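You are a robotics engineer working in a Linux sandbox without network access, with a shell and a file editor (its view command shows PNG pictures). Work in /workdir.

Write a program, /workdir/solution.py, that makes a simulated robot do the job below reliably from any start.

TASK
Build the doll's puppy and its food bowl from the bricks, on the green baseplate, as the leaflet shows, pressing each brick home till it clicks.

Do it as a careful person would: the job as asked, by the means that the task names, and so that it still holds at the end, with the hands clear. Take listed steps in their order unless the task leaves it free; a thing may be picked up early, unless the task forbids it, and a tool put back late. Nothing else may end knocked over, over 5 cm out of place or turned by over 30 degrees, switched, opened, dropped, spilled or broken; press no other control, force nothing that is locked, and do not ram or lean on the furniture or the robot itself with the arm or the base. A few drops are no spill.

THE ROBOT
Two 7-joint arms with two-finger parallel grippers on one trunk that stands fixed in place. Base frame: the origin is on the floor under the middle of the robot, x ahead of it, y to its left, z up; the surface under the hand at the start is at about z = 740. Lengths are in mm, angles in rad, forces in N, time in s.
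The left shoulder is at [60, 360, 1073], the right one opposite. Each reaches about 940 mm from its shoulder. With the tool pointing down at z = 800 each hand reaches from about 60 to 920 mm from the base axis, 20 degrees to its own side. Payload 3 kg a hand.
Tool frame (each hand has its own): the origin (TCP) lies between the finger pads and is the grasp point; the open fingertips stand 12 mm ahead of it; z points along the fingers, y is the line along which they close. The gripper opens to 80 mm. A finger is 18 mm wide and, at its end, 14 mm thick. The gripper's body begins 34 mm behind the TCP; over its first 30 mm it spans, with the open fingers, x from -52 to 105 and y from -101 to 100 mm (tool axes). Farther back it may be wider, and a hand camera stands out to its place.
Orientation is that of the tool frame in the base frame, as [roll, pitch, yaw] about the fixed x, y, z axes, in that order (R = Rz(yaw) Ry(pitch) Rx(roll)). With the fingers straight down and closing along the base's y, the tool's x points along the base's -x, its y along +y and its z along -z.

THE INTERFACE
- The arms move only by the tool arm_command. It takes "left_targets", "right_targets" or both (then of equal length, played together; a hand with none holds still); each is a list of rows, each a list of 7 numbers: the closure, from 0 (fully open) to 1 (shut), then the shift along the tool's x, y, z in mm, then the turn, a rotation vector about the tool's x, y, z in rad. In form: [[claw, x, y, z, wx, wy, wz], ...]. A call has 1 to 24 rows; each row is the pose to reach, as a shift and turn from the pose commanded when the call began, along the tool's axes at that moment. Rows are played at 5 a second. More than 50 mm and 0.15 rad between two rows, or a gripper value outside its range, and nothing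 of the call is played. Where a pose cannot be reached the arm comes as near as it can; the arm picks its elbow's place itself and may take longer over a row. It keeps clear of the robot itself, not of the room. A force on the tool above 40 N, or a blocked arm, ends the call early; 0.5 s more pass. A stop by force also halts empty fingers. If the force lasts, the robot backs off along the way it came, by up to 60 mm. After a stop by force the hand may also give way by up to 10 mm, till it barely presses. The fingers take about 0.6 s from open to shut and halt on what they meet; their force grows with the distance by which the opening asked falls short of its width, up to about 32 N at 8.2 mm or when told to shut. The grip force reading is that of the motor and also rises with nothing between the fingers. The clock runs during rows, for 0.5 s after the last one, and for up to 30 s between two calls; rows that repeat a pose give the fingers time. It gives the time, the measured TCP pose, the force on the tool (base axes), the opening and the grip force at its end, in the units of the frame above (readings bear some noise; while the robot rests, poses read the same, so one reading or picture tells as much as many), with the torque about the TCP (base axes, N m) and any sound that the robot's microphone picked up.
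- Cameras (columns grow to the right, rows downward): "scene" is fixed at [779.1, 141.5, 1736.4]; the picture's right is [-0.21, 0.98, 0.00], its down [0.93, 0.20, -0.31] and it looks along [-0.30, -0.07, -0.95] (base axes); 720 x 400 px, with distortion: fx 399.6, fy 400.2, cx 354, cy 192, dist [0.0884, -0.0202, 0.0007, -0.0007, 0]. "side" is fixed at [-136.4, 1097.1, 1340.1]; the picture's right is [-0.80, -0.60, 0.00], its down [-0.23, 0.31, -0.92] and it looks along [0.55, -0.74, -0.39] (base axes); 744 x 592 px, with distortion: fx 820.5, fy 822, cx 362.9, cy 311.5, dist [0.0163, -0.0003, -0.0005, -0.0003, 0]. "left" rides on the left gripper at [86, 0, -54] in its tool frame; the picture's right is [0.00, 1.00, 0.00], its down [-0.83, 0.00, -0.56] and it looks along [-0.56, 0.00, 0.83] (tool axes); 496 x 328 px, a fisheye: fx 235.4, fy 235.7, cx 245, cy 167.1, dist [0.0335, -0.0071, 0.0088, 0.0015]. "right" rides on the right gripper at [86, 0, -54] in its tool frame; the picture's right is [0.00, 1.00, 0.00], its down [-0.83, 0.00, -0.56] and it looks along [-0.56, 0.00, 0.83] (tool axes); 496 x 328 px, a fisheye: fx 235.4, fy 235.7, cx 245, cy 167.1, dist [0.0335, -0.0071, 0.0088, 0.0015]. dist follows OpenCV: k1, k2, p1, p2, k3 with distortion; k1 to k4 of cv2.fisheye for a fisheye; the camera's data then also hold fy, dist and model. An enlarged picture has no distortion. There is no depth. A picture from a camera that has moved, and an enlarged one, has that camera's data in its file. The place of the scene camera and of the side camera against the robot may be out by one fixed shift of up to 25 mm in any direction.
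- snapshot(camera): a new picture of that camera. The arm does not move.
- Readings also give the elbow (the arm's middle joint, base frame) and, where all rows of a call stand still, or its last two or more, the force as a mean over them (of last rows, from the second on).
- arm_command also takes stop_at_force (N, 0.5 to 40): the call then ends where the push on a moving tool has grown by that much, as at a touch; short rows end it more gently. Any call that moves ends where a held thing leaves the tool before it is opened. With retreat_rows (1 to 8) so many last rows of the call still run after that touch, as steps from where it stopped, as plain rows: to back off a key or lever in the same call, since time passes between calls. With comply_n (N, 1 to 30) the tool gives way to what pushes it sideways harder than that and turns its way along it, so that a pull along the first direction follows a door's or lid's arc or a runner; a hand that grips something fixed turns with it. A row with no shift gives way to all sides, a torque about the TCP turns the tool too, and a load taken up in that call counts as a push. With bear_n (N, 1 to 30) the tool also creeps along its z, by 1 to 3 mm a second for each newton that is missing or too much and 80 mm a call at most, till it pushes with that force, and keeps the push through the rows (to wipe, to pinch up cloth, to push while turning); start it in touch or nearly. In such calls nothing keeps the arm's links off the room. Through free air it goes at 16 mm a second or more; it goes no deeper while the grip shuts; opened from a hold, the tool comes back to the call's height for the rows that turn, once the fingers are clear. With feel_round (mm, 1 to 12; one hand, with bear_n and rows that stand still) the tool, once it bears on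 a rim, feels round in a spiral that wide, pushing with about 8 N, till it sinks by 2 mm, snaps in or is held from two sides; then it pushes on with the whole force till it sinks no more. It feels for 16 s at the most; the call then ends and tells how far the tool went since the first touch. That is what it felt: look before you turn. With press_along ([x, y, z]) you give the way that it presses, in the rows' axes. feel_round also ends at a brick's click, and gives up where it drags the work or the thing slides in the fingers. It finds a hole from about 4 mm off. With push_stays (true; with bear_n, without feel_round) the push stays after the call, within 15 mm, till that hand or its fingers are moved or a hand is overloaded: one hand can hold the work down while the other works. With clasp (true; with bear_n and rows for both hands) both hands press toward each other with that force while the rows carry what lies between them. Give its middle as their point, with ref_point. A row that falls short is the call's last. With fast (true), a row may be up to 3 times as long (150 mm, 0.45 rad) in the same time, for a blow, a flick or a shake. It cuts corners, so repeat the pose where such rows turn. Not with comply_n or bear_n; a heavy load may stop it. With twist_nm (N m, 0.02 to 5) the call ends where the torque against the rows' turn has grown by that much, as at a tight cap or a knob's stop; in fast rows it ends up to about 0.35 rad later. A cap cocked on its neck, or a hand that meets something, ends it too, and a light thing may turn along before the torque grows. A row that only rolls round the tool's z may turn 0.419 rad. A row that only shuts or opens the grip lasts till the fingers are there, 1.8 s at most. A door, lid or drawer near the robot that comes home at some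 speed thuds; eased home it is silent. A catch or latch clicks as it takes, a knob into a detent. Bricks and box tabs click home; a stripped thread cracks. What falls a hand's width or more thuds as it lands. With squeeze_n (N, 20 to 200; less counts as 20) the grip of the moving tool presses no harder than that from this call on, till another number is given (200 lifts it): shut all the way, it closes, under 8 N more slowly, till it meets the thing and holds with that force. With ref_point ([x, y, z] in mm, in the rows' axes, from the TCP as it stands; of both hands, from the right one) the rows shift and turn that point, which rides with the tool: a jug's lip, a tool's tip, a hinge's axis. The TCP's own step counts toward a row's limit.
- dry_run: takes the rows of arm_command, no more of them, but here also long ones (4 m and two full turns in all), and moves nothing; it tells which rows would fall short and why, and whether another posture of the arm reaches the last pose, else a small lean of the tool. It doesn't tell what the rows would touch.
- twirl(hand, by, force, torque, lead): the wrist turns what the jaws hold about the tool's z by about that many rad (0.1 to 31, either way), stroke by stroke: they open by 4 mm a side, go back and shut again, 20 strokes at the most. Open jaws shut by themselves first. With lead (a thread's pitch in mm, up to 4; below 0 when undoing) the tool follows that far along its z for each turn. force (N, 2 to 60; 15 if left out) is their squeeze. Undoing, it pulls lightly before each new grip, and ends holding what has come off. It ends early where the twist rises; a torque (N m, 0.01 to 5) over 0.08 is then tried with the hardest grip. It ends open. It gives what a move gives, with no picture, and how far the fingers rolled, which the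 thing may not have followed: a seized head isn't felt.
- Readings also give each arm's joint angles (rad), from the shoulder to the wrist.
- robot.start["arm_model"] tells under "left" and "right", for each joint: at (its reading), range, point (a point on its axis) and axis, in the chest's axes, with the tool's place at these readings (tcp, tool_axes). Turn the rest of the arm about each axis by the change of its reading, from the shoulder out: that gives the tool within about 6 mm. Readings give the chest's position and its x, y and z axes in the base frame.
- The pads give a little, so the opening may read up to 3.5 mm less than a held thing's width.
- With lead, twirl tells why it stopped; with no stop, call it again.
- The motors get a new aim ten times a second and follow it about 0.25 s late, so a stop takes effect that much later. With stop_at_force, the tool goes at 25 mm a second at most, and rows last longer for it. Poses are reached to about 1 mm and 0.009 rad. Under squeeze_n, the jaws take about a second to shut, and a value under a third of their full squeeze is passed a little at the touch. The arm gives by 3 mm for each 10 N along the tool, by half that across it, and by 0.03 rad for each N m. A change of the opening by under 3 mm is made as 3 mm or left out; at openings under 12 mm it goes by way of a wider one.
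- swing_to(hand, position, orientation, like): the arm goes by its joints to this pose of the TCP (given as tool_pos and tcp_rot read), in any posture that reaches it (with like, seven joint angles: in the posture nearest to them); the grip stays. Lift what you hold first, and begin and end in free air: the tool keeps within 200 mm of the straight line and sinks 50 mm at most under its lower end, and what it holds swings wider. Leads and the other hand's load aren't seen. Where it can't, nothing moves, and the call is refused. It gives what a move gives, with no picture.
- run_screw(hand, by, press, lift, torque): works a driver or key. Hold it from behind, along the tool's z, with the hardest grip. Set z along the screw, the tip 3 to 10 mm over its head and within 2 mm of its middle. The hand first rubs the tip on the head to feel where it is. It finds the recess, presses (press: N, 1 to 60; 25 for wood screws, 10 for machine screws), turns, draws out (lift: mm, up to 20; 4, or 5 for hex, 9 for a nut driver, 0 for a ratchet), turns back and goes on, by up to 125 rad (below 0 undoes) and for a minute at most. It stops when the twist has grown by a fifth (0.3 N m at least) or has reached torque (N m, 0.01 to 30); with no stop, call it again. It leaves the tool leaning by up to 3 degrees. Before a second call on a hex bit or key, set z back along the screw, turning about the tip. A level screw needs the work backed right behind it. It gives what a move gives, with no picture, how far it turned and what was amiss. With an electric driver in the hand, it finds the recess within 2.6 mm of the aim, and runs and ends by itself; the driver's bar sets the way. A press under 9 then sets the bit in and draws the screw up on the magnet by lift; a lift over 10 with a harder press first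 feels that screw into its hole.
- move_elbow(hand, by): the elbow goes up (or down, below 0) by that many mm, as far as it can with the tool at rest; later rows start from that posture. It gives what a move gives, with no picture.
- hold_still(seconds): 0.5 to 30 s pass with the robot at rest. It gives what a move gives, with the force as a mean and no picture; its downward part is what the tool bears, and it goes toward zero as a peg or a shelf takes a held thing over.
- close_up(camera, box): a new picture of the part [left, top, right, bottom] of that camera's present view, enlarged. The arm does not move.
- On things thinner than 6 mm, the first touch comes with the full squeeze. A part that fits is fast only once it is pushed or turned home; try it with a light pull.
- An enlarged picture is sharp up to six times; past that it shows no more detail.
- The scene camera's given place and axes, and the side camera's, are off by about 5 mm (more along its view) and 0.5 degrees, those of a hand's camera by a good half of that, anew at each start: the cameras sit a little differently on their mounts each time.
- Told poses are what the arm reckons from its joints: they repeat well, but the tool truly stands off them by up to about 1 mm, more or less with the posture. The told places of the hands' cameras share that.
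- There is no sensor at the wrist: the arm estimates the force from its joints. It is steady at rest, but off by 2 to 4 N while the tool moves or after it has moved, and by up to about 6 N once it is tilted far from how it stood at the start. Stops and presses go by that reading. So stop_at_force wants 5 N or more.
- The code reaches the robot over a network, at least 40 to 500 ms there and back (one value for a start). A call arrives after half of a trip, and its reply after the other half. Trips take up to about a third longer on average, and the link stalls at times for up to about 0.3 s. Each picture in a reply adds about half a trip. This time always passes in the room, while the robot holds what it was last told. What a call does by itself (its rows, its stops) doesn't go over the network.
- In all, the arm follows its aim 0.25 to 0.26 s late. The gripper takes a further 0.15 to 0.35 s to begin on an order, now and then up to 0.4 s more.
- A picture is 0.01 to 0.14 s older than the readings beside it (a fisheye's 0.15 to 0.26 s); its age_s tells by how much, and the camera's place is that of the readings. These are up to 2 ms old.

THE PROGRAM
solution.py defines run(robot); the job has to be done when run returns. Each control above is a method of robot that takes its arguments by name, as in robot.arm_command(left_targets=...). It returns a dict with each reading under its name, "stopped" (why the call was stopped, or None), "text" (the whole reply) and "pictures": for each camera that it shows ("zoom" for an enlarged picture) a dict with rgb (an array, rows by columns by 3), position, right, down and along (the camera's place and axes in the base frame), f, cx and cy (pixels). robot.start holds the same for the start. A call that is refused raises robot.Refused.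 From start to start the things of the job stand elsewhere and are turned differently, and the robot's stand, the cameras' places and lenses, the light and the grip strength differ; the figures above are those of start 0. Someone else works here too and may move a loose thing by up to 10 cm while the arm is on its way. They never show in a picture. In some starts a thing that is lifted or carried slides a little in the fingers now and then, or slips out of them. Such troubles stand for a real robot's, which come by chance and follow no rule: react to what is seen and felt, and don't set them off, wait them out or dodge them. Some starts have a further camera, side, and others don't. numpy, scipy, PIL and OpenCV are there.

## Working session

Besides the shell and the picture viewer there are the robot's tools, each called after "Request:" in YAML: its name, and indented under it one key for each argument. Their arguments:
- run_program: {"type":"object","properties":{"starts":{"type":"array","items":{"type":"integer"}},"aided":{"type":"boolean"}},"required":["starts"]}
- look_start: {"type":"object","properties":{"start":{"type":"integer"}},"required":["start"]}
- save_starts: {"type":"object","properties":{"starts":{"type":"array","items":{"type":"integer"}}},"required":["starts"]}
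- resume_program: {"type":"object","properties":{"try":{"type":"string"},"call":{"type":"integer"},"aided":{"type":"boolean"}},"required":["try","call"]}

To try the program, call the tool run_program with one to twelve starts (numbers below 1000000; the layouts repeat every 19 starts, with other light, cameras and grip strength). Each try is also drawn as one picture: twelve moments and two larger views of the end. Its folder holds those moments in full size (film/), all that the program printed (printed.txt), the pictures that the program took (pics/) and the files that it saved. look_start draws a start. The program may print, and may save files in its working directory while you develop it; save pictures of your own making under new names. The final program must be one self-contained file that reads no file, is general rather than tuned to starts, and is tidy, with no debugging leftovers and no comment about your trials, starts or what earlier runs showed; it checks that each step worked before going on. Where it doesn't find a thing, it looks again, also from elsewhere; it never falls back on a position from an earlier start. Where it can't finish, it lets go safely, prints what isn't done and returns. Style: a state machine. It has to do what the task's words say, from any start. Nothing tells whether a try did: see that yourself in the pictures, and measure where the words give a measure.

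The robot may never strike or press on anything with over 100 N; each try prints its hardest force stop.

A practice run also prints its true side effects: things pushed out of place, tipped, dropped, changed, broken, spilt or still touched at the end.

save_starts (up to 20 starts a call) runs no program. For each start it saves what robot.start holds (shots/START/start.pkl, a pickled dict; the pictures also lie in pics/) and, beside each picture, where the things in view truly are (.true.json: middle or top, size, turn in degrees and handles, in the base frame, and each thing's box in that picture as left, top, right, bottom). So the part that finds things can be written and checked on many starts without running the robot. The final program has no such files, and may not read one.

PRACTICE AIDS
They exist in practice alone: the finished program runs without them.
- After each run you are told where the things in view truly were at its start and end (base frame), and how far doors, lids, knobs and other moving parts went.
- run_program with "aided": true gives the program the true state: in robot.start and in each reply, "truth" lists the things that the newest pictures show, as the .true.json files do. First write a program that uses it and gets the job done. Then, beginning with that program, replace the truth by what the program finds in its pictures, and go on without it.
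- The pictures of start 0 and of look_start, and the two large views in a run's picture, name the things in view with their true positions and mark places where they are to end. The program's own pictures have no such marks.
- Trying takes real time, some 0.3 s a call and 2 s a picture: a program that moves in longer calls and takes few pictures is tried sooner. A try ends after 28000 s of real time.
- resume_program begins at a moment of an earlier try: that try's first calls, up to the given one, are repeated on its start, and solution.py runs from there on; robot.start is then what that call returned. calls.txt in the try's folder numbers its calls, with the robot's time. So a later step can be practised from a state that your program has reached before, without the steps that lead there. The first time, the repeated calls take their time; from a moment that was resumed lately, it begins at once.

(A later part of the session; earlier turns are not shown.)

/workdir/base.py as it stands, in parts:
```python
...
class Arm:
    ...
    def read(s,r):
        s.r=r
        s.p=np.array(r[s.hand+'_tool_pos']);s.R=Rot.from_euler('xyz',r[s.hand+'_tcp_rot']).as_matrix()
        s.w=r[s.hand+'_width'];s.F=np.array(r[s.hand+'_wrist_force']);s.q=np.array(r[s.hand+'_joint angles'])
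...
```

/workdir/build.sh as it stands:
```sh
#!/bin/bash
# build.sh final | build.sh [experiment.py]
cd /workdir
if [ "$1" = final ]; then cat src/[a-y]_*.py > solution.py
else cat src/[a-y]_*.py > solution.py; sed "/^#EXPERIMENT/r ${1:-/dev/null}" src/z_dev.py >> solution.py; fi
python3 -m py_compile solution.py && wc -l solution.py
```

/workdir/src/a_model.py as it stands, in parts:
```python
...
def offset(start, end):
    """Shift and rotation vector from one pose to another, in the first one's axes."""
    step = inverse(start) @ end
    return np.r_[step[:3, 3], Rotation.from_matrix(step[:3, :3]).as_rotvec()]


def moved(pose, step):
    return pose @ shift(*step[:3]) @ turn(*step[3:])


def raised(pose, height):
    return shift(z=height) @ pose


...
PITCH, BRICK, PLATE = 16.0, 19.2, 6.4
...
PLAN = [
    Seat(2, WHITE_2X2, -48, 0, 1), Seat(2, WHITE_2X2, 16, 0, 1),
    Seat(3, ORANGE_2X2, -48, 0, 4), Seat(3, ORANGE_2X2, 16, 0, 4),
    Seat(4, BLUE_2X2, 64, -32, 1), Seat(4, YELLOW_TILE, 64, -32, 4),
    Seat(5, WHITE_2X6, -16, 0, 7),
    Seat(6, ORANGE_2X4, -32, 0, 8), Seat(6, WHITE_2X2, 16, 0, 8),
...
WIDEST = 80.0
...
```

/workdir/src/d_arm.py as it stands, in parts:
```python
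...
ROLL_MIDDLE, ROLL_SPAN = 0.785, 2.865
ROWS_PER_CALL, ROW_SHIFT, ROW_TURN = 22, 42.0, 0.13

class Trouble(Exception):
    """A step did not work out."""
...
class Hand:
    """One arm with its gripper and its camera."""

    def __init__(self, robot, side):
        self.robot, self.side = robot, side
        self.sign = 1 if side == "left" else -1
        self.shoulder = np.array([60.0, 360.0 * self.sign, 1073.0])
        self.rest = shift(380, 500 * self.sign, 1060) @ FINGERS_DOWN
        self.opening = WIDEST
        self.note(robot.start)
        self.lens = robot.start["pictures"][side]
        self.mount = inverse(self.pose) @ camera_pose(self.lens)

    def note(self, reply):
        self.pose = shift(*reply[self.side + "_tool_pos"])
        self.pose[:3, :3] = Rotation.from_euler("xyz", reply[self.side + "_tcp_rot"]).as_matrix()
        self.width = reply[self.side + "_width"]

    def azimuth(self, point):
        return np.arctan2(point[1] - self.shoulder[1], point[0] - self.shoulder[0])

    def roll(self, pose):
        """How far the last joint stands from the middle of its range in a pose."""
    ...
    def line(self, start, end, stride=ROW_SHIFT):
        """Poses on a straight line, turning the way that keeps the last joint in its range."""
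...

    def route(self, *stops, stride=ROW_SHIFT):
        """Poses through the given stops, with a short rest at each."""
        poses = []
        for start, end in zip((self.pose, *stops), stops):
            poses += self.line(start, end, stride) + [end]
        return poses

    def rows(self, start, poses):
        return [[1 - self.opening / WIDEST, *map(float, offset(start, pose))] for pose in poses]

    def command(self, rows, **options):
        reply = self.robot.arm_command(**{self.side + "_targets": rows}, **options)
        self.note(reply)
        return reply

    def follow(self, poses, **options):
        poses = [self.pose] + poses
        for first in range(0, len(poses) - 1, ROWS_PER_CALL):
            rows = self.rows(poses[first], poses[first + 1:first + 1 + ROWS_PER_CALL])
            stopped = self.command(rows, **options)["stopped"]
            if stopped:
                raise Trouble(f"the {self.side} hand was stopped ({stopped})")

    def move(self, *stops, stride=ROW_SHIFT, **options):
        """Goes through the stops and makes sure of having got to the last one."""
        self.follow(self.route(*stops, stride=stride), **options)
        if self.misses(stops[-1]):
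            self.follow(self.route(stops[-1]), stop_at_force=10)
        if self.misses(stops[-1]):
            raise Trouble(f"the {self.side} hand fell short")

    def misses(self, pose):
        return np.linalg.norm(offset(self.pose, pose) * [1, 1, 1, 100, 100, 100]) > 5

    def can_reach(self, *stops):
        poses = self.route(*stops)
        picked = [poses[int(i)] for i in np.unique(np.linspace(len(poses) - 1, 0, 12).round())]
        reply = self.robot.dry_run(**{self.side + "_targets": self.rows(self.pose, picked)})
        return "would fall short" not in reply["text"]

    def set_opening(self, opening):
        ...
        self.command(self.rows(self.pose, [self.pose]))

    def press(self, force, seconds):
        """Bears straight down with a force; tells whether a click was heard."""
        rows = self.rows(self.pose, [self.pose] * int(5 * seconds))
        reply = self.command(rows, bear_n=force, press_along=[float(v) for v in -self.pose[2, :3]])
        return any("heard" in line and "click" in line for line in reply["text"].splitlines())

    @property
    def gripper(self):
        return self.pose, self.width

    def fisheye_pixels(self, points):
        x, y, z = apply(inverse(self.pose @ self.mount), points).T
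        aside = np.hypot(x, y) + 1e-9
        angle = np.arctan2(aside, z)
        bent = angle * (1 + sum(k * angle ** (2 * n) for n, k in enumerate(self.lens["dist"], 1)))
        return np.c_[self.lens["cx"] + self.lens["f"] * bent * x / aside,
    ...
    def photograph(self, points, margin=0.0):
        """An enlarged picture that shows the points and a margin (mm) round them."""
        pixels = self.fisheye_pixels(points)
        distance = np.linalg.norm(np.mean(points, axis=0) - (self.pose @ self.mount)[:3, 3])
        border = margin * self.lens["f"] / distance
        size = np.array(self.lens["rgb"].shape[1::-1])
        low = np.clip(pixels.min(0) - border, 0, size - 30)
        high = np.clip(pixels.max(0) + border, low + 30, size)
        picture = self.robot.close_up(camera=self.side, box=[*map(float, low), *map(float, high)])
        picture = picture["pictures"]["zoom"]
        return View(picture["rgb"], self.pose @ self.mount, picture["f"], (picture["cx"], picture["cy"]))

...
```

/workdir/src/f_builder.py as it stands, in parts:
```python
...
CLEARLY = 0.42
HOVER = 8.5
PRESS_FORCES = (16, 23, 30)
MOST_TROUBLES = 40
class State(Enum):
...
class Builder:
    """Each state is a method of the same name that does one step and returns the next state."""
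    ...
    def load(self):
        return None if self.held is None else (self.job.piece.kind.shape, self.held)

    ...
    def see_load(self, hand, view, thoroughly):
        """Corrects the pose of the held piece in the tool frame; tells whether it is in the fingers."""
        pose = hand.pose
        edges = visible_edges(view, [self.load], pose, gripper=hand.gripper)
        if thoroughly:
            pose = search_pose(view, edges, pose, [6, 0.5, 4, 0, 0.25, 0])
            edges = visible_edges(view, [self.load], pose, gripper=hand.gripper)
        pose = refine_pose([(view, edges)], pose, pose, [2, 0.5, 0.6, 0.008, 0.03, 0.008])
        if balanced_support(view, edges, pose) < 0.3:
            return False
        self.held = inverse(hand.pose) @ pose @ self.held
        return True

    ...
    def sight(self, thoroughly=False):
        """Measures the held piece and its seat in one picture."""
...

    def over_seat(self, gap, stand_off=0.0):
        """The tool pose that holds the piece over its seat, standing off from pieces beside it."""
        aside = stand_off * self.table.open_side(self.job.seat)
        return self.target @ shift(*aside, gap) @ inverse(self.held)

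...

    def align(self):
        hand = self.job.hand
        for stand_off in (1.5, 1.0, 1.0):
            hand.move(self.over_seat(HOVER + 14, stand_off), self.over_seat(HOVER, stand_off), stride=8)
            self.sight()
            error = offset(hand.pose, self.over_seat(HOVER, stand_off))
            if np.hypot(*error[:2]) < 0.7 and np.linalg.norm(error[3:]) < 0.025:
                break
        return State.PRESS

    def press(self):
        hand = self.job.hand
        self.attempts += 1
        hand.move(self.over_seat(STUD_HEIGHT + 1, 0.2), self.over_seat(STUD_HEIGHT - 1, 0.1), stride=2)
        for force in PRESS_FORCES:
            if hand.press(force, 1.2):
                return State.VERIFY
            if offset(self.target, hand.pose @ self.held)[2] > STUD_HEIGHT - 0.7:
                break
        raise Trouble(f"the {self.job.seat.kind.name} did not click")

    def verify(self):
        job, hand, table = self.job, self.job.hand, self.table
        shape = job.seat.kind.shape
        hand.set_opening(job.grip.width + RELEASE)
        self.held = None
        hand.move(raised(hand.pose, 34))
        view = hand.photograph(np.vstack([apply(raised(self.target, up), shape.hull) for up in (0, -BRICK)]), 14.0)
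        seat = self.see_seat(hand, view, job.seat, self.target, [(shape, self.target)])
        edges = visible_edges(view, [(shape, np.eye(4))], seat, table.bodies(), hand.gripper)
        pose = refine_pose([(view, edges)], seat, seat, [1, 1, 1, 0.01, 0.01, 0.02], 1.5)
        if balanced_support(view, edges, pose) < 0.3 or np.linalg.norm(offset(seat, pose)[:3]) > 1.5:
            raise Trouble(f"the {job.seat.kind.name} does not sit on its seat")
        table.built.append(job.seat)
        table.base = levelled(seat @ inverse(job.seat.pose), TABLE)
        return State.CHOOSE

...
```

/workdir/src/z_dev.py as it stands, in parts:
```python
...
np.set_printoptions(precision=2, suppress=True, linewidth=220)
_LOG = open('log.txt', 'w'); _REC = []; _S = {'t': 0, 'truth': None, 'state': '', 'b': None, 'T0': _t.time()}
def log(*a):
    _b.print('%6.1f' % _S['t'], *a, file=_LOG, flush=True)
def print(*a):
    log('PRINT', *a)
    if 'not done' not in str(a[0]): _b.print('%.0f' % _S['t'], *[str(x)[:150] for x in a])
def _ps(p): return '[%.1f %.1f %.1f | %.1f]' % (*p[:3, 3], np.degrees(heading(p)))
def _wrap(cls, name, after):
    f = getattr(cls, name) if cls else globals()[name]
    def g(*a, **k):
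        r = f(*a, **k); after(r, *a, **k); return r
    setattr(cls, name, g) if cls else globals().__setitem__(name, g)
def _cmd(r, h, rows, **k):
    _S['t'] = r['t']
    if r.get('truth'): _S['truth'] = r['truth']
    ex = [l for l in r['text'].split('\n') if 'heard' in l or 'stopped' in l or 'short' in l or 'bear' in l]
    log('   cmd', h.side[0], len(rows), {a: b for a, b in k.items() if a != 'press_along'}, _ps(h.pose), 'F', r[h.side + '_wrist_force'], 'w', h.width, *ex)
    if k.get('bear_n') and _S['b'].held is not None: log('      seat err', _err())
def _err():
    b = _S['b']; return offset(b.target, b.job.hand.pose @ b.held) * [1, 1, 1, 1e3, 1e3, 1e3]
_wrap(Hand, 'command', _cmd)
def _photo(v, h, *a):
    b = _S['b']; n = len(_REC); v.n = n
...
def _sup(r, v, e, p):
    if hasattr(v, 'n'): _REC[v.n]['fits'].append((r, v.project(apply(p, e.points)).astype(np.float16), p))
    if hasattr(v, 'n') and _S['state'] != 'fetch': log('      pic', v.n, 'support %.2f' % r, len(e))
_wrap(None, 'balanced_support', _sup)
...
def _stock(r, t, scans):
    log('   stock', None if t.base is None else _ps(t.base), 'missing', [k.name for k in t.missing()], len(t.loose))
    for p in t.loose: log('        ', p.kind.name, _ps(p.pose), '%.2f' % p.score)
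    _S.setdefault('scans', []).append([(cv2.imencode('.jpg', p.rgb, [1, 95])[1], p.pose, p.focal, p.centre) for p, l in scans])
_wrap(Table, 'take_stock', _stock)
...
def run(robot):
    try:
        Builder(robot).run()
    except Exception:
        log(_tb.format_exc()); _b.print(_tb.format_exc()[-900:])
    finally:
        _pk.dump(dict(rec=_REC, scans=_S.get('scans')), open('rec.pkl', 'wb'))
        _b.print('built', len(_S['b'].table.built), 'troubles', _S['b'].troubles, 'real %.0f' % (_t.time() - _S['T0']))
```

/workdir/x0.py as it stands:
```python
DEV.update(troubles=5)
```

Request:
run_program:
  starts: [0]
  aided: true

```text
start 0: the program ran to its end; ended at 317 s after 275 calls; force stops 0; side effects: none; picture: runs/011_start0/film.png
truly, at the start (base frame, mm): green base plate middle [515.0, -1.0, 745.0], turned -92.0 degrees; white two-by-two brick middle [478.0, -201.0, 752.0], turned -103.0 degrees; white two-by-two brick middle [554.0, 225.0, 752.0], turned -82.0 degrees; orange two-by-two brick middle [575.0, 158.0, 752.0], turned 146.0 degrees; orange two-by-two brick middle [628.0, -25.0, 752.0], turned 45.0 degrees; blue two-by-two brick middle [697.0, 10.0, 752.0], turned 172.0 degrees; yellow two-by-two building tile middle [678.0, -105.0, 743.0], turned 102.0 degrees; white two-by-six building plate middle [660.0, 362.0, 745.0], turned -41.0 degrees; orange two-by-four brick middle [568.0, -157.0, 752.0], turned 1.0 degrees; white two-by-two brick middle [426.0, -96.0, 752.0], turned -166.0 degrees; brown two-by-two building tile middle [531.0, 363.0, 743.0], turned 177.0 degrees; orange two-by-two sloped brick middle [515.0, 283.0, 752.0], turned -138.0 degrees; red two-by-two building plate middle [400.0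, 18.0, 745.0], turned -73.0 degrees; white two-by-three brick middle [708.0, 95.0, 752.0], turned -91.0 degrees; orange two-by-four building plate middle [453.0, 204.0, 745.0], turned -159.0 degrees; black one-by-two building tile middle [712.0, 473.0, 743.0], turned 57.0 degrees
truly, at the end (base frame, mm): green base plate middle [515.0, -1.0, 745.0], turned -92.0 degrees; white two-by-two brick middle [478.0, -201.0, 752.0], turned -103.0 degrees; white two-by-two brick middle [554.0, 225.0, 752.0], turned -82.0 degrees; orange two-by-two brick middle [575.0, 158.0, 752.0], turned 146.0 degrees; orange two-by-two brick middle [628.0, -25.0, 752.0], turned 45.0 degrees; blue two-by-two brick middle [697.0, 10.0, 752.0], turned 172.0 degrees; yellow two-by-two building tile middle [678.0, -105.0, 743.0], turned 102.0 degrees; white two-by-six building plate middle [660.0, 362.0, 745.0], turned -41.0 degrees; orange two-by-four brick middle [568.0, -157.0, 752.0], turned 1.0 degrees; white two-by-two brick middle [426.0, -96.0, 752.0], turned -166.0 degrees; brown two-by-two building tile middle [531.0, 363.0, 743.0], turned 177.0 degrees; orange two-by-two sloped brick middle [515.0, 283.0, 752.0], turned -138.0 degrees; red two-by-two building plate middle [400.0, 18.0, 745.0], turned -73.0 degrees; white two-by-three brick middle [708.0, 95.0, 752.0], turned -91.0 degrees; orange two-by-four building plate middle [453.0, 204.0, 745.0], turned -159.0 degrees; black one-by-two building tile middle [712.0, 473.0, 743.0], turned 57.0 degrees
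built 0 troubles 0 real 163
```

```bash
cd /workdir && cat > l1.py <<'EOF'
import pickle,numpy as np
import matplotlib
EOF
cat > l1.py <<'EOF'
import pickle,numpy as np,cv2
from scipy.spatial.transform import Rotation as Rot
np.set_printoptions(precision=2,suppress=True,linewidth=200)
R=pickle.load(open('runs/011_start0/lat.pkl','rb'))
img=np.full((3*240,6*240,3),255,np.uint8)
for g in range(3):
    S=R[90*g:90*g+90]
    C=np.array([s['C'][:3,3] for s in S]);M=np.array([s['M'][:3,3] for s in S])
    c0=np.round(C[:60].mean(0))
    R0=S[0]['C'][:3,:3]
    CR=np.array([Rot.from_matrix(s['C'][:3,:3]@R0.T).as_rotvec() for s in S])*1e3
    MR=np.array([Rot.from_matrix(s['M'][:3,:3]@R0.T).as_rotvec() for s in S])*1e3
    print(g,'mean',(M-C).mean(0),'sd',(M-C).std(0),'rot',(MR-CR).mean(0),(MR-CR).std(0))
    for a in range(6):
        x,y=((C-c0)[:,a]*40,(M-c0)[:,a]*40) if a<3 else (CR[:,a-3]*5,MR[:,a-3]*5)
        ox,oy=a*240+120,g*240+120
        for t in range(-2,3):
            d=t*40 if a<3 else t*45
            cv2.line(img,(ox+d,oy-110),(ox+d,oy+110),(220,220,220));cv2.line(img,(ox-110,oy+d),(ox+110,oy+d),(220,220,220))
        for k,(u,v) in enumerate(zip(x,y)):
            if abs(u)<118 and abs(v)<118: cv2.circle(img,(int(ox+u),int(oy-v)),2,[(255,0,0),(0,150,0),(0,0,255)][k//30],-1)
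cv2.imwrite('v/m.png',img)
EOF
python3 l1.py; tail -22 runs/011_start0/log.txt | cut -c1-200
```

```text
0 mean [ 0.03 -0.53  0.1 ] sd [0.27 0.29 0.32] rot [ 0.79 -0.01  1.14] [2.44 1.92 1.93]
1 mean [ 0.4  -0.23  0.09] sd [0.33 0.3  0.28] rot [-0.94 -0.28 -1.08] [1.67 1.63 2.44]
2 mean [-0.04 -0.63  0.31] sd [0.27 0.3  0.31] rot [-2.22 -0.33 -2.55] [2.06 1.52 1.81]
 316.5 t: 311.4
left_tool_pos: [380.7, 500.1, 1060.1]
left_tcp_rot: [-3.14, -0.006, 3.141]
left_wrist_force: [0.5, 2.0, -0.8]
left_mean force: [0.48, 2.05, -0.82]
left_torque: [-0.35, 0.03, 0.03]
left_width: 79.9
left_grasp_force: 0.1
left_joint angles: [-0.394, -0.611, -0.017, 2.681, -0.012, 1.077, -0.403]
left_elbow: [-46.1, 318.0, 1378.9]
right_tool_pos: [712.0, -101.0, 881.3]
right_tcp_rot: [-3.14, 0.0, 2.839]
right_wrist_force: [-1.1, -0.8, -2.5]
right_mean force: [-1.02, -0.82, -2.51]
right_torque: [-0.02, -0.1, -0.01]
right_width: 79.9
right_grasp_force: 0.0
right_joint angles: [0.326, 0.684, 0.063, 1.567, -0.052, 0.892, 0.71]
right_elbow: [308.2, -271.3, 1265.9]
right joints allow a turn about the tool's z of: [1.745, -4.712]
chest position: [-0.0, 0.0, 1072.9]
chest axes: [[1.0, 0.0, 0.0], [0.0, 1.0, 0.0], [0.0, 0.0, 1.0]]
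```

View /workdir/v/m.png

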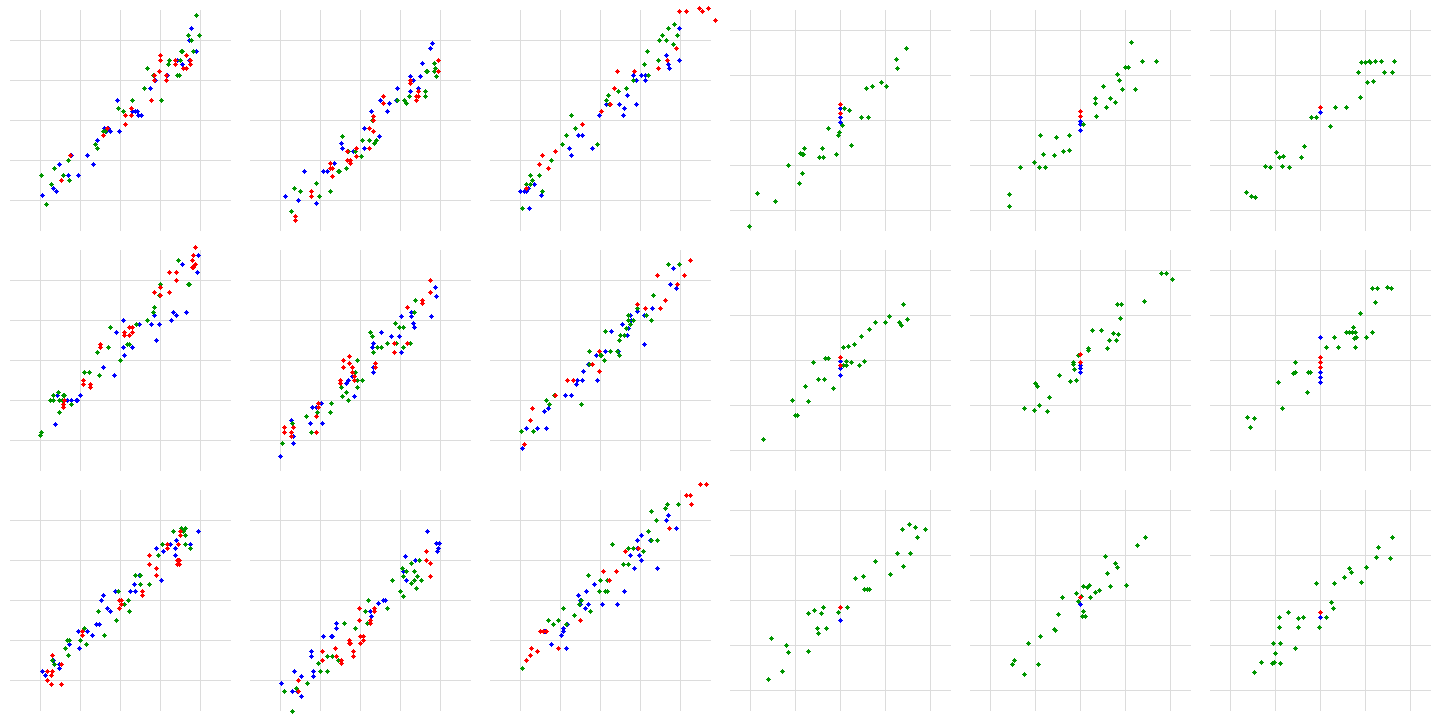

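```bash
cd /workdir && cat > l2.py <<'EOF'
import pickle,numpy as np,cv2
from scipy.spatial.transform import Rotation as Rot
np.set_printoptions(precision=2,suppress=True,linewidth=200)
R=pickle.load(open('runs/011_start0/lat.pkl','rb'))
for g in range(3):
    S=R[90*g:90*g+90]
    C=np.array([s['C'][:3,3] for s in S]);M=np.array([s['M'][:3,3] for s in S])
    R0=S[0]['C'][:3,:3]
    for nm,F in (('base',np.eye(3)),('tool',R0)):
        for lab,X in (('abs',M@F),('inc',np.diff(M@F,axis=0))):
            best=[]
            for a in range(3):
                ps=np.arange(.6,1.4,.01);v=[abs(np.exp(2j*np.pi*X[:,a]/p).mean()) for p in ps]
                best.append('%.2f@%.2f'%(max(v),ps[np.argmax(v)]))
            print(g,nm,lab,best)
    E=M-C
    print(' z moves: change of err',np.array([E[k]-E[k-1] for k in range(61,90,2)]).std(0), np.array([E[k]-E[k-1] for k in range(61,90,2)]).mean(0))
    print(' by rows',[E[i::3].std(0) for i in range(3)])
    d=np.diff(C,axis=0)
    for a in range(3):
        A=np.c_[np.ones(89),d,np.sign(d[:,a]),E[:-1,a]]
        co,res,*_=np.linalg.lstsq(A,E[1:,a],rcond=None);print('  ',a,co,np.sqrt(res/89))
S=R[:14]
for s in S: print(s['C'][:3,3],s['M'][:3,3],s['M'][:3,3]-s['C'][:3,3])
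EOF
python3 l2.py
```

```text
0 base abs ['0.24@1.39', '0.25@0.61', '0.19@1.06']
0 base inc ['0.25@1.24', '0.18@1.39', '0.30@1.06']
0 tool abs ['0.21@0.72', '0.25@1.05', '0.19@1.06']
0 tool inc ['0.18@0.65', '0.18@1.39', '0.30@1.06']
 z moves: change of err [0.12 0.2  0.39] [-0.03 -0.09  0.23]
 by rows [array([0.3 , 0.29, 0.31]), array([0.22, 0.3 , 0.37]), array([0.27, 0.27, 0.24])]
   0 [ 0.02  0.03  0.05 -0.01 -0.07  0.22] [0.25]
   1 [-0.43 -0.02 -0.04  0.01  0.02  0.2 ] [0.28]
   2 [ 0.07  0.    0.03 -0.04  0.02  0.28] [0.29]
1 base abs ['0.30@0.69', '0.15@0.72', '0.23@0.60']
1 base inc ['0.32@1.02', '0.25@1.39', '0.35@1.02']
1 tool abs ['0.17@0.80', '0.17@1.39', '0.23@0.60']
1 tool inc ['0.17@0.99', '0.22@0.79', '0.35@1.02']
 z moves: change of err [0.17 0.29 0.36] [-0.13  0.04  0.02]
 by rows [array([0.32, 0.31, 0.29]), array([0.32, 0.35, 0.29]), array([0.36, 0.23, 0.25])]
   0 [ 0.24  0.1   0.01  0.01 -0.16  0.41] [0.29]
   1 [-0.2  -0.02 -0.01 -0.01 -0.03  0.1 ] [0.3]
   2 [ 0.08 -0.01  0.02 -0.01  0.01  0.12] [0.27]
2 base abs ['0.15@1.13', '0.12@0.94', '0.11@0.68']
2 base inc ['0.24@1.15', '0.16@1.39', '0.16@1.07']
2 tool abs ['0.21@1.29', '0.26@0.79', '0.11@0.68']
2 tool inc ['0.16@1.04', '0.21@0.82', '0.16@1.07']
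 z moves: change of err [0.24 0.17 0.33] [0.03 0.01 0.07]
 by rows [array([0.31, 0.3 , 0.32]), array([0.28, 0.25, 0.25]), array([0.2 , 0.33, 0.34])]
   0 [-0.03  0.02  0.02  0.   -0.12  0.35] [0.24]
   1 [-0.37  0.01  0.01  0.   -0.07  0.42] [0.27]
   2 [ 0.33 -0.03 -0.04 -0.02  0.04 -0.07] [0.3]
[600.55  99.08 878.16] [600.1  98.7 878.2] [-0.45 -0.38  0.04]
[598.07 101.25 881.65] [598.1 101.1 881.6] [ 0.03 -0.15 -0.05]
[600.43 100.92 880.17] [600.2 100.5 880.4] [-0.23 -0.42  0.23]
[601.74 101.26 878.01] [602.  100.7 878.2] [ 0.26 -0.56  0.19]
[601.43  98.13 880.92] [601.5  98.1 880.4] [ 0.07 -0.03 -0.52]
[598.7  101.45 880.17] [598.6 100.8 880.4] [-0.1  -0.65  0.23]
[599.2   99.69 878.11] [599.1  99.2 878.2] [-0.1  -0.49  0.09]
[598.5  100.68 880.59] [598.9 100.2 880.1] [ 0.4  -0.48 -0.49]
[600.46  99.53 881.99] [600.1  99.4 881.5] [-0.36 -0.13 -0.49]
[601.92 100.74 880.6 ] [601.7 100.4 880.3] [-0.22 -0.34 -0.3 ]
[600.75  99.56 878.54] [600.8  99.3 878.1] [ 0.05 -0.26 -0.44]
[600.89 100.1  879.24] [601.   99.3 879.3] [ 0.11 -0.8   0.06]
[599.94 101.56 881.74] [600.5 101.4 881.3] [ 0.56 -0.16 -0.44]
[599.43 100.29 879.29] [599.5 100.2 879.1] [ 0.07 -0.09 -0.19]
```

```bash
cd /workdir && for r in 007 008 009; do echo == $r; grep -v "^ *[0-9.]* \{9\}" runs/${r}_start0/log.txt | grep -A24 -m1 "APPROACH" | cut -c1-190; done
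```

```text
== 007
== 008
  48.7 APPROACH (real 49)
  53.8    cmd r 22 {} [502.3 23.0 802.6 | 150.4] F [0.1, -0.4, -1.9] w 31.0
  55.9    cmd r 7 {} [518.0 48.6 795.1 | 178.9] F [-0.4, -0.1, -2.0] w 31.0
  55.9       pic 29 support 0.60 1516
  55.9       pic 30 support 0.70 178
  55.9       pic 30 support 0.76 577
  55.9    sight err [-1.24  0.73 30.9   8.65 -0.66  4.97] held [ 0.08 -0.42  0.24  7.22  0.96 -3.94] seat [ 0.04 -0.12 -0.46  0.58  0.07  1.87]
  55.9 ALIGN (real 59)
  58.7    cmd r 6 {} [517.2 47.4 772.4 | 178.4] F [-1.4, 0.7, 0.5] w 31.0
  58.7       pic 31 support 0.76 177
  58.7       pic 31 support 0.85 331
  58.7    sight err [-0.05  0.01  8.21  0.95 -0.21 -2.64] held [ 0.03 -0.23  0.35  6.93  2.06 -3.14] seat [ 0.07 -0.11 -0.36  0.99 -1.33  1.29]
  58.7 PRESS (real 62)
  60.9    cmd r 6 {} [517.7 47.6 768.5 | 178.4] F [-1.4, 0.5, 1.4] w 31.0
  62.9    cmd r 6 {'bear_n': 16} [518.1 47.9 768.4 | 178.5] F [-4.3, -3.2, 15.9] w 31.0
  62.9       seat err [-0.61  0.8   4.22 -4.05  1.78 -0.65]
  62.9 PRINT press: the white 2x2 brick did not click
  62.9 RECOVER (real 65)
  65.2    cmd r 2 {} [517.3 46.8 795.8 | 178.4] F [-1.1, -0.1, -3.4] w 31.0
  70.3    cmd r 22 {} [495.2 -15.7 1060.2 | 79.2] F [-1.2, 1.4, -2.6] w 31.0
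  73.4    cmd r 12 {} [478.9 -63.9 1060.0 | 0.6] F [-0.8, 1.3, -1.5] w 31.0
  73.4    stock [514.9 0.3 740.0 | -91.3] missing ['white 2x2 brick'] 19
  73.4 APPROACH (real 79)
  81.1    cmd r 22 {} [512.3 34.6 833.4 | 157.3] F [0.2, -0.5, -1.3] w 31.0
  83.0    cmd r 6 {} [516.8 48.1 794.9 | 178.4] F [-1.0, 0.7, -0.8] w 31.0
== 009
  49.0 APPROACH (real 54)
  54.3    cmd r 22 {} [501.0 22.2 802.4 | 150.0] F [-1.3, -2.8, -1.7] w 31.0
  56.4    cmd r 7 {} [516.5 47.4 795.1 | 178.6] F [-0.3, -0.7, 0.1] w 31.0
  56.4       pic 29 support 0.60 1513
  56.4       pic 30 support 0.71 179
  56.4       pic 30 support 0.77 579
  56.4    sight err [ 0.07 -0.17 30.53 12.72 -7.14  3.23] held [ 0.04  0.23  0.22  3.55  3.23 -1.68] seat [ 0.14  0.01 -0.11  0.86 -0.17  1.58]
  56.4 ALIGN (real 64)
  59.2    cmd r 6 {} [516.5 47.8 772.4 | 178.6] F [-1.2, 0.2, -0.5] w 31.0
  59.2       pic 31 support 0.75 177
  59.2       pic 31 support 0.85 323
  59.2    sight err [-0.11 -0.22  8.11  3.8   0.23  1.31] held [ 0.07  0.42  0.32  4.99  2.55 -3.03] seat [-0.17  0.04 -0.29  1.2  -1.26  2.18]
  59.2 PRESS (real 66)
  61.4    cmd r 6 {} [517.3 48.1 777.0 | 178.1] F [-2.5, -3.3, 6.4] w 30.4
  61.4       pic 32 support 0.20 177
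  61.4 PRINT press: the white 2x2 brick is not in the fingers as it should be
  61.4 RECOVER (real 69)
  64.1    cmd r 2 {} [517.4 47.7 806.8 | 178.2] F [-1.1, -0.8, -2.4] w 30.4
  65.2    cmd r 2 {'stop_at_force': 10} [517.0 47.4 812.7 | 178.2] F [-1.2, -1.0, -4.3] w 30.4
  70.3    cmd r 22 {} [492.7 -18.3 1058.8 | 71.6] F [-0.7, 0.4, -3.1] w 24.4
  73.3    cmd r 11 {} [477.0 -63.1 1059.7 | 0.2] F [-1.1, 1.4, -2.0] w 24.4
  73.3    stock [515.6 -0.6 740.0 | -91.7] missing ['white 2x2 brick', 'orange 2x2 brick', 'yellow 2x2 tile', 'brown 1x2 brick'] 15
  73.3 APPROACH (real 85)
  80.2    cmd r 22 {} [512.2 34.9 832.7 | 156.9] F [-2.9, -0.4, 0.0] w 24.4
  82.1    cmd r 6 {} [517.5 46.9 794.2 | 177.9] F [-2.2, -0.4, -1.2] w 24.4grep: runs/007_start0/log.txt: No such file or directory
```

```bash
cd /workdir && grep -h -i -E "heard|click" runs/*/log.txt runs/*/printed.txt | cut -c1-330 | head -20; cat runs/009_start0/calls.txt | sed -n 45,62p | cut -c1-200; grep -B3 -A3 -i "heard" runs/004_start0/printed.txt | cut -c1-220 | head -50
```

```text
  62.9 PRINT press: the white 2x2 brick did not click
  89.9    cmd r 6 {'bear_n': 16} [518.2 48.3 764.2 | 178.4] F [-3.4, -4.1, 15.4] w 31.0 heard: click
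 128.3    cmd r 6 {} [519.4 49.4 783.8 | 178.0] F [-6.8, -3.8, 23.3] w 31.0 heard: click
 265.3    cmd r 5 {'bear_n': 8, 'feel_round': 2} [715.8 61.6 765.0 | -177.7] F [0.8, -1.7, 1.9] w 30.7 heard: click stopped in row 5 (right hand): it sank and bears again, or is held from two sides; the commanded pose is now the measured one
 265.3 ight_elbow: [356.0, -223.0, 1095.0] | right joints allow a turn about the tool's z of: [4.712, -1.222] | the right tool went since the first touch: [-0.4, 0.1, -3.9] | chest position: [0.1, -0.0, 1072.9] | chest axes: [[1.0, 0.0, 0.0], [0.0, 1.0, 0.0], [0.0, 0.0, 1.0]] | heard: click | stopped in row 5 (right hand): it sa
     | heard: click | stops so far: 1, the hardest at 40 N
63 press: the white 2x2 brick did not click
45 56.4 s arm_command
46 56.6 s close_up
47 57.0 s close_up
48 59.2 s arm_command
49 59.4 s close_up
50 61.4 s arm_command
51 61.6 s close_up
52 63.0 s hold_still
53 64.1 s arm_command
54 65.2 s arm_command
55 70.3 s arm_command
56 73.3 s arm_command
57 73.5 s close_up
58 73.8 s close_up
59 74.1 s close_up
60 74.4 s close_up
61 80.2 s arm_command
62 82.1 s arm_command
cmd 5 {'bear_n': 10} t 25.5 p [517.3  46.7 767.2] rpy [-3.141, 0.0, 1.531] F [-1.8  3.6 10. ] w 31.0 None [] real 2.0
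     | stops so far: 1, the hardest at 40 N
cmd 5 {'bear_n': 15} t 27.2 p [517.2  46.5 764.2] rpy [3.14, 0.0, 1.531] F [-1.7  5.5 12.9] w 31.0 None [] real 2.2
     | heard: click | stops so far: 1, the hardest at 40 N
   T green base plate [516.0, -1.0, 745.0] -92.0 0
   T white two-by-two brick [517.0, 47.0, 758.0] 178.0 0
cmd 1 {} t 29.4 p [517.3  46.5 764.2] rpy [3.141, 0.0, 1.531] F [-0.1  1.8  1.1] w 43.9 None [] real 1.5
```

```bash
cd /workdir && python3 - <<'EOF'
import re
s=open('src/d_arm.py').read()
a=s.index('    def route(self');b=s.index('    @property\n    def gripper')
s=s[:a]+'''    def route(self, *stops, stride=ROW_SHIFT):
        """Poses through the given stops, with a short rest at each."""
        poses = []
        for start, end in zip((self.aim, *stops), stops):
            poses += self.line(start, end, stride) + [end]
        return poses

    def play(self, poses, **options):
        for first in range(0, len(poses), ROWS_PER_CALL):
            part = poses[first:first + ROWS_PER_CALL]
            rows = [[1 - self.opening / WIDEST, *map(float, offset(self.aim, pose))] for pose in part]
            reply = self.robot.arm_command(**{self.side + "_targets": rows}, **options)
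            self.note(reply)
            self.aim = self.pose if reply["stopped"] else part[-1]
            if reply["stopped"]:
                raise Trouble(f"the {self.side} hand was {reply['stopped']}")

    def move(self, *stops, stride=ROW_SHIFT, **options):
        """Goes through free air and makes sure of having got to the last stop."""
        self.play(self.route(*stops, stride=stride), **options)
        if self.misses(stops[-1]):
            self.aim = self.pose
            self.play(self.route(stops[-1]), stop_at_force=10)
        if self.misses(stops[-1]):
            self.aim = self.pose
            raise Trouble(f"the {self.side} hand fell short")
        self.aim = moved(self.aim, offset(self.aim, self.pose) / 2)

    def misses(self, pose):
        return np.linalg.norm(offset(self.pose, pose) * [1, 1, 1, 100, 100, 100]) > 5

    def nudge(self, wanted):
        """Corrects the aim by what the pose is off; turns finer than the arm's steps are left out."""
        error = offset(self.pose, wanted)
        error[3:] *= np.abs(error[3:]) > FINEST_TURN
        self.play([moved(self.aim, error)] * 2)

    def sink(self, depth, **options):
        """Lowers the aim slowly and straight; against something, the arm's give makes this a push."""
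        self.play(self.route(raised(self.aim, -depth), stride=2.0), **options)

    def set_opening(self, opening):
        self.opening = float(np.clip(opening, 0, WIDEST))
        self.play([self.aim])

'''+s[b:]
s=s.replace('''        self.note(robot.start)
''','''        self.clicks = 0
        self.note(robot.start)
        self.aim = self.pose
''')
s=s.replace('''        self.width = reply[self.side + "_width"]
''','''        self.width = reply[self.side + "_width"]
        self.listen(reply)

    def listen(self, reply):
        self.clicks += sum("heard" in line and "click" in line for line in reply["text"].splitlines())
''')
s=s.replace('''        picture = self.robot.close_up(camera=self.side, box=[*map(float, low), *map(float, high)])
        picture = picture["pictures"]["zoom"]
''','''        reply = self.robot.close_up(camera=self.side, box=[*map(float, low), *map(float, high)])
        self.listen(reply)
        picture = reply["pictures"]["zoom"]
''')
s=s.replace('ROWS_PER_CALL, ROW_SHIFT, ROW_TURN = 22, 42.0, 0.13','ROWS_PER_CALL, ROW_SHIFT, ROW_TURN, FINEST_TURN = 24, 42.0, 0.13, 0.0055')
s=s.replace('''    """One arm with its gripper and its camera."""''','''    """One arm with its gripper and its camera; pose is where the tool is, aim where it was sent."""''')
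open('src/d_arm.py','w').write(s)

s=open('src/f_builder.py').read()
a=s.index('    def align(self');b=s.index('    def verify(self')
s=s[:a]+'''    def align(self):
        hand = self.job.hand
        self.attempts += 1
        if self.attempts > MOST_ATTEMPTS:
            raise Trouble(f"the {self.job.seat.kind.name} does not go in")
        for gap, stand_off in ((BRICK + 6, 2.0), (10.0, 1.2), (HOVER, 0.8)):
            if self.misfit()[2] > gap + 3:
                hand.move(self.over_seat(gap, stand_off), stride=8, stop_at_force=8)
                self.sight()
        for tolerance in np.arange(0.25, 0.6, 0.04):
            error = self.misfit()
            if np.hypot(*error[:2]) + 0.7 * abs(error[5]) * max(self.job.seat.kind.shape.half) < tolerance:
                break
            hand.nudge(self.over_seat(HOVER))
        return State.PRESS

    def press(self):
        hand = self.job.hand
        hover, gap = hand.aim, self.misfit()[2]
        hand.clicks = 0
        for aim in (3.3, *PRESS_DEPTHS):
            hand.sink(gap - aim - (hover[2, 3] - hand.aim[2, 3]))
            if hand.clicks:
                return State.VERIFY
            self.sight()
            if self.misfit()[2] < 1.2:
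                return State.VERIFY
            if aim < 0 and self.misfit()[2] > 3.7:
                break
        hand.sink(hand.aim[2, 3] - hover[2, 3])
        self.sight()
        return State.ALIGN

'''+s[b:]
s=s.replace('''    def over_seat(self''','''    def misfit(self):
        """The held piece's shift and turn from its seat."""
        return offset(self.target, self.job.hand.pose @ self.held)

    def over_seat(self''')
s=s.replace('''HOVER = 8.5
PRESS_FORCES = (16, 23, 30)''','''HOVER = 5.9
PRESS_DEPTHS = (-1.5, -4.0, -6.5)
MOST_ATTEMPTS = 8''')
s=s.replace("[6, 0.5, 4, 0, 0.25, 0])","[6, 0.5, 13, 0, 0.25, 0])")
s=s.replace("        hand.move(raised(hand.pose, 34))\n","        hand.move(raised(hand.pose, 34), stride=12)\n")
open('src/f_builder.py','w').write(s)

s=open('src/z_dev.py').read()
a=s.index('def _cmd(');b=s.index('def _err()')
s=s[:a]+'''class _Robot:
    def __init__(s, r): s.r = r; s.start = r.start; s.Refused = r.Refused
    def __getattr__(s, name):
        f = getattr(s.r, name)
        def g(**k):
            r = f(**k); _S['t'] = r.get('t', _S['t'])
            if r.get('truth'): _S['truth'] = r['truth']
            ex = [l for l in r['text'].split('\\n') if 'heard' in l or 'stopped' in l or 'short' in l or 'bear' in l]
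            if name == 'arm_command':
                side = 'left' if 'left_targets' in k else 'right'
                log('   cmd', side[0], len(k[side + '_targets']), {a: b for a, b in k.items() if 'targets' not in a} or '', r[side + '_tool_pos'], 'F', r[side + '_wrist_force'], 'w', r[side + '_width'], *ex)
            elif ex: log('   ', name, *ex)
            return r
        return g
'''+s[b:]
s=s.replace("_wrap(Hand, 'command', _cmd)\n","_wrap(Hand, 'sink', lambda r, h, d, **k: _S['b'].held is not None and log('   SUNK %.1f' % d, _err(), 'clicks', h.clicks))\n_wrap(Builder, 'align', lambda r, b: log('   ALIGNED', PLAN.index(b.job.seat), _err()))\n")
s=s.replace("Builder(robot).run()","Builder(_Robot(robot)).run()")
s=s.replace("log('      pic', v.n, 'support %.2f' % r, len(e))","_S.setdefault('sup', []).append('%d:%.2f' % (v.n, r))")
s=s.replace("""def log(*a):
""","""def log(*a):
    if _S.get('sup'): a = (*a, 'pic', *_S.pop('sup'))
""")
s=s.replace("    for p in t.loose: log('        ', p.kind.name, _ps(p.pose), '%.2f' % p.score)\n","    _b.print(*['%s %s %.2f' % (p.kind.name, _ps(p.pose), p.score) for p in t.loose], '', sep='\\n', file=_STOCK, flush=True)\n")
s=s.replace("_LOG = open('log.txt', 'w');","_LOG = open('log.txt', 'w'); _STOCK = open('stock.txt', 'w');")
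open('src/z_dev.py','w').write(s)
EOF
echo "DEV.update(troubles=2)" > x0.py; ./build.sh x0.py
```

```text
1538 solution.py
```

Request:
run_program:
  starts: [2]
  aided: true

```text
start 2: the program ran to its end; ended at 557 s after 506 calls; force stops 0; side effects: none; picture: runs/012_start2/film.png
truly, at the start (base frame, mm): green base plate middle [711.0, 8.0, 745.0], turned -90.0 degrees; white two-by-two brick middle [771.0, -171.0, 752.0], turned 79.0 degrees; white two-by-two brick middle [856.0, 62.0, 752.0], turned 59.0 degrees; orange two-by-two brick middle [536.0, 121.0, 752.0], turned -6.0 degrees; orange two-by-two brick middle [645.0, -354.0, 752.0], turned 25.0 degrees; blue two-by-two brick middle [781.0, 398.0, 752.0], turned 140.0 degrees; yellow two-by-two building tile middle [667.0, -114.0, 743.0], turned 8.0 degrees; white two-by-six building plate middle [717.0, 308.0, 745.0], turned 63.0 degrees; orange two-by-four brick middle [587.0, -282.0, 752.0], turned 122.0 degrees; white two-by-two brick middle [861.0, -340.0, 752.0], turned 163.0 degrees; brown two-by-two building tile middle [590.0, 309.0, 743.0], turned 139.0 degrees; orange two-by-two sloped brick middle [802.0, 146.0, 752.0], turned 32.0 degrees; red two-by-two building plate middle [608.0, -53.0, 745.0], turned 5.0 degrees; white two-by-three brick middle [539.0, 38.0, 752.0], turned -88.0 degrees; orange two-by-four building plate middle [835.0, -36.0, 745.0], turned 29.0 degrees; black one-by-two building tile middle [617.0, 211.0, 743.0], turned -18.0 degrees
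truly, at the end (base frame, mm): green base plate middle [722.0, 5.0, 745.0], turned -90.0 degrees; white two-by-two brick middle [722.0, 53.0, 758.0], turned 0.0 degrees; white two-by-two brick middle [856.0, 62.0, 752.0], turned 59.0 degrees; orange two-by-two brick middle [722.0, 53.0, 778.0], turned 90.0 degrees; orange two-by-two brick middle [645.0, -354.0, 752.0], turned 25.0 degrees; blue two-by-two brick middle [690.0, -59.0, 759.0], turned 0.0 degrees; yellow two-by-two building tile middle [690.0, -58.0, 770.0], turned -90.0 degrees; white two-by-six building plate middle [722.0, 21.0, 793.0], turned 90.0 degrees; orange two-by-four brick middle [587.0, -282.0, 752.0], turned 122.0 degrees; white two-by-two brick middle [722.0, -11.0, 758.0], turned -90.0 degrees; brown two-by-two building tile middle [590.0, 309.0, 743.0], turned 139.0 degrees; orange two-by-two sloped brick middle [802.0, 146.0, 752.0], turned 32.0 degrees; red two-by-two building plate middle [608.0, -53.0, 745.0], turned 5.0 degrees; white two-by-three brick middle [539.0, 38.0, 752.0], turned -88.0 degrees; orange two-by-four building plate middle [835.0, -36.0, 745.0], turned 29.0 degrees; black one-by-two building tile middle [617.0, 211.0, 743.0], turned -18.0 degrees
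401 verify: the white 2x6 plate does not sit on its seat
548 no white 2x6 plate can be found and taken
built 6 troubles 1 real 701
```

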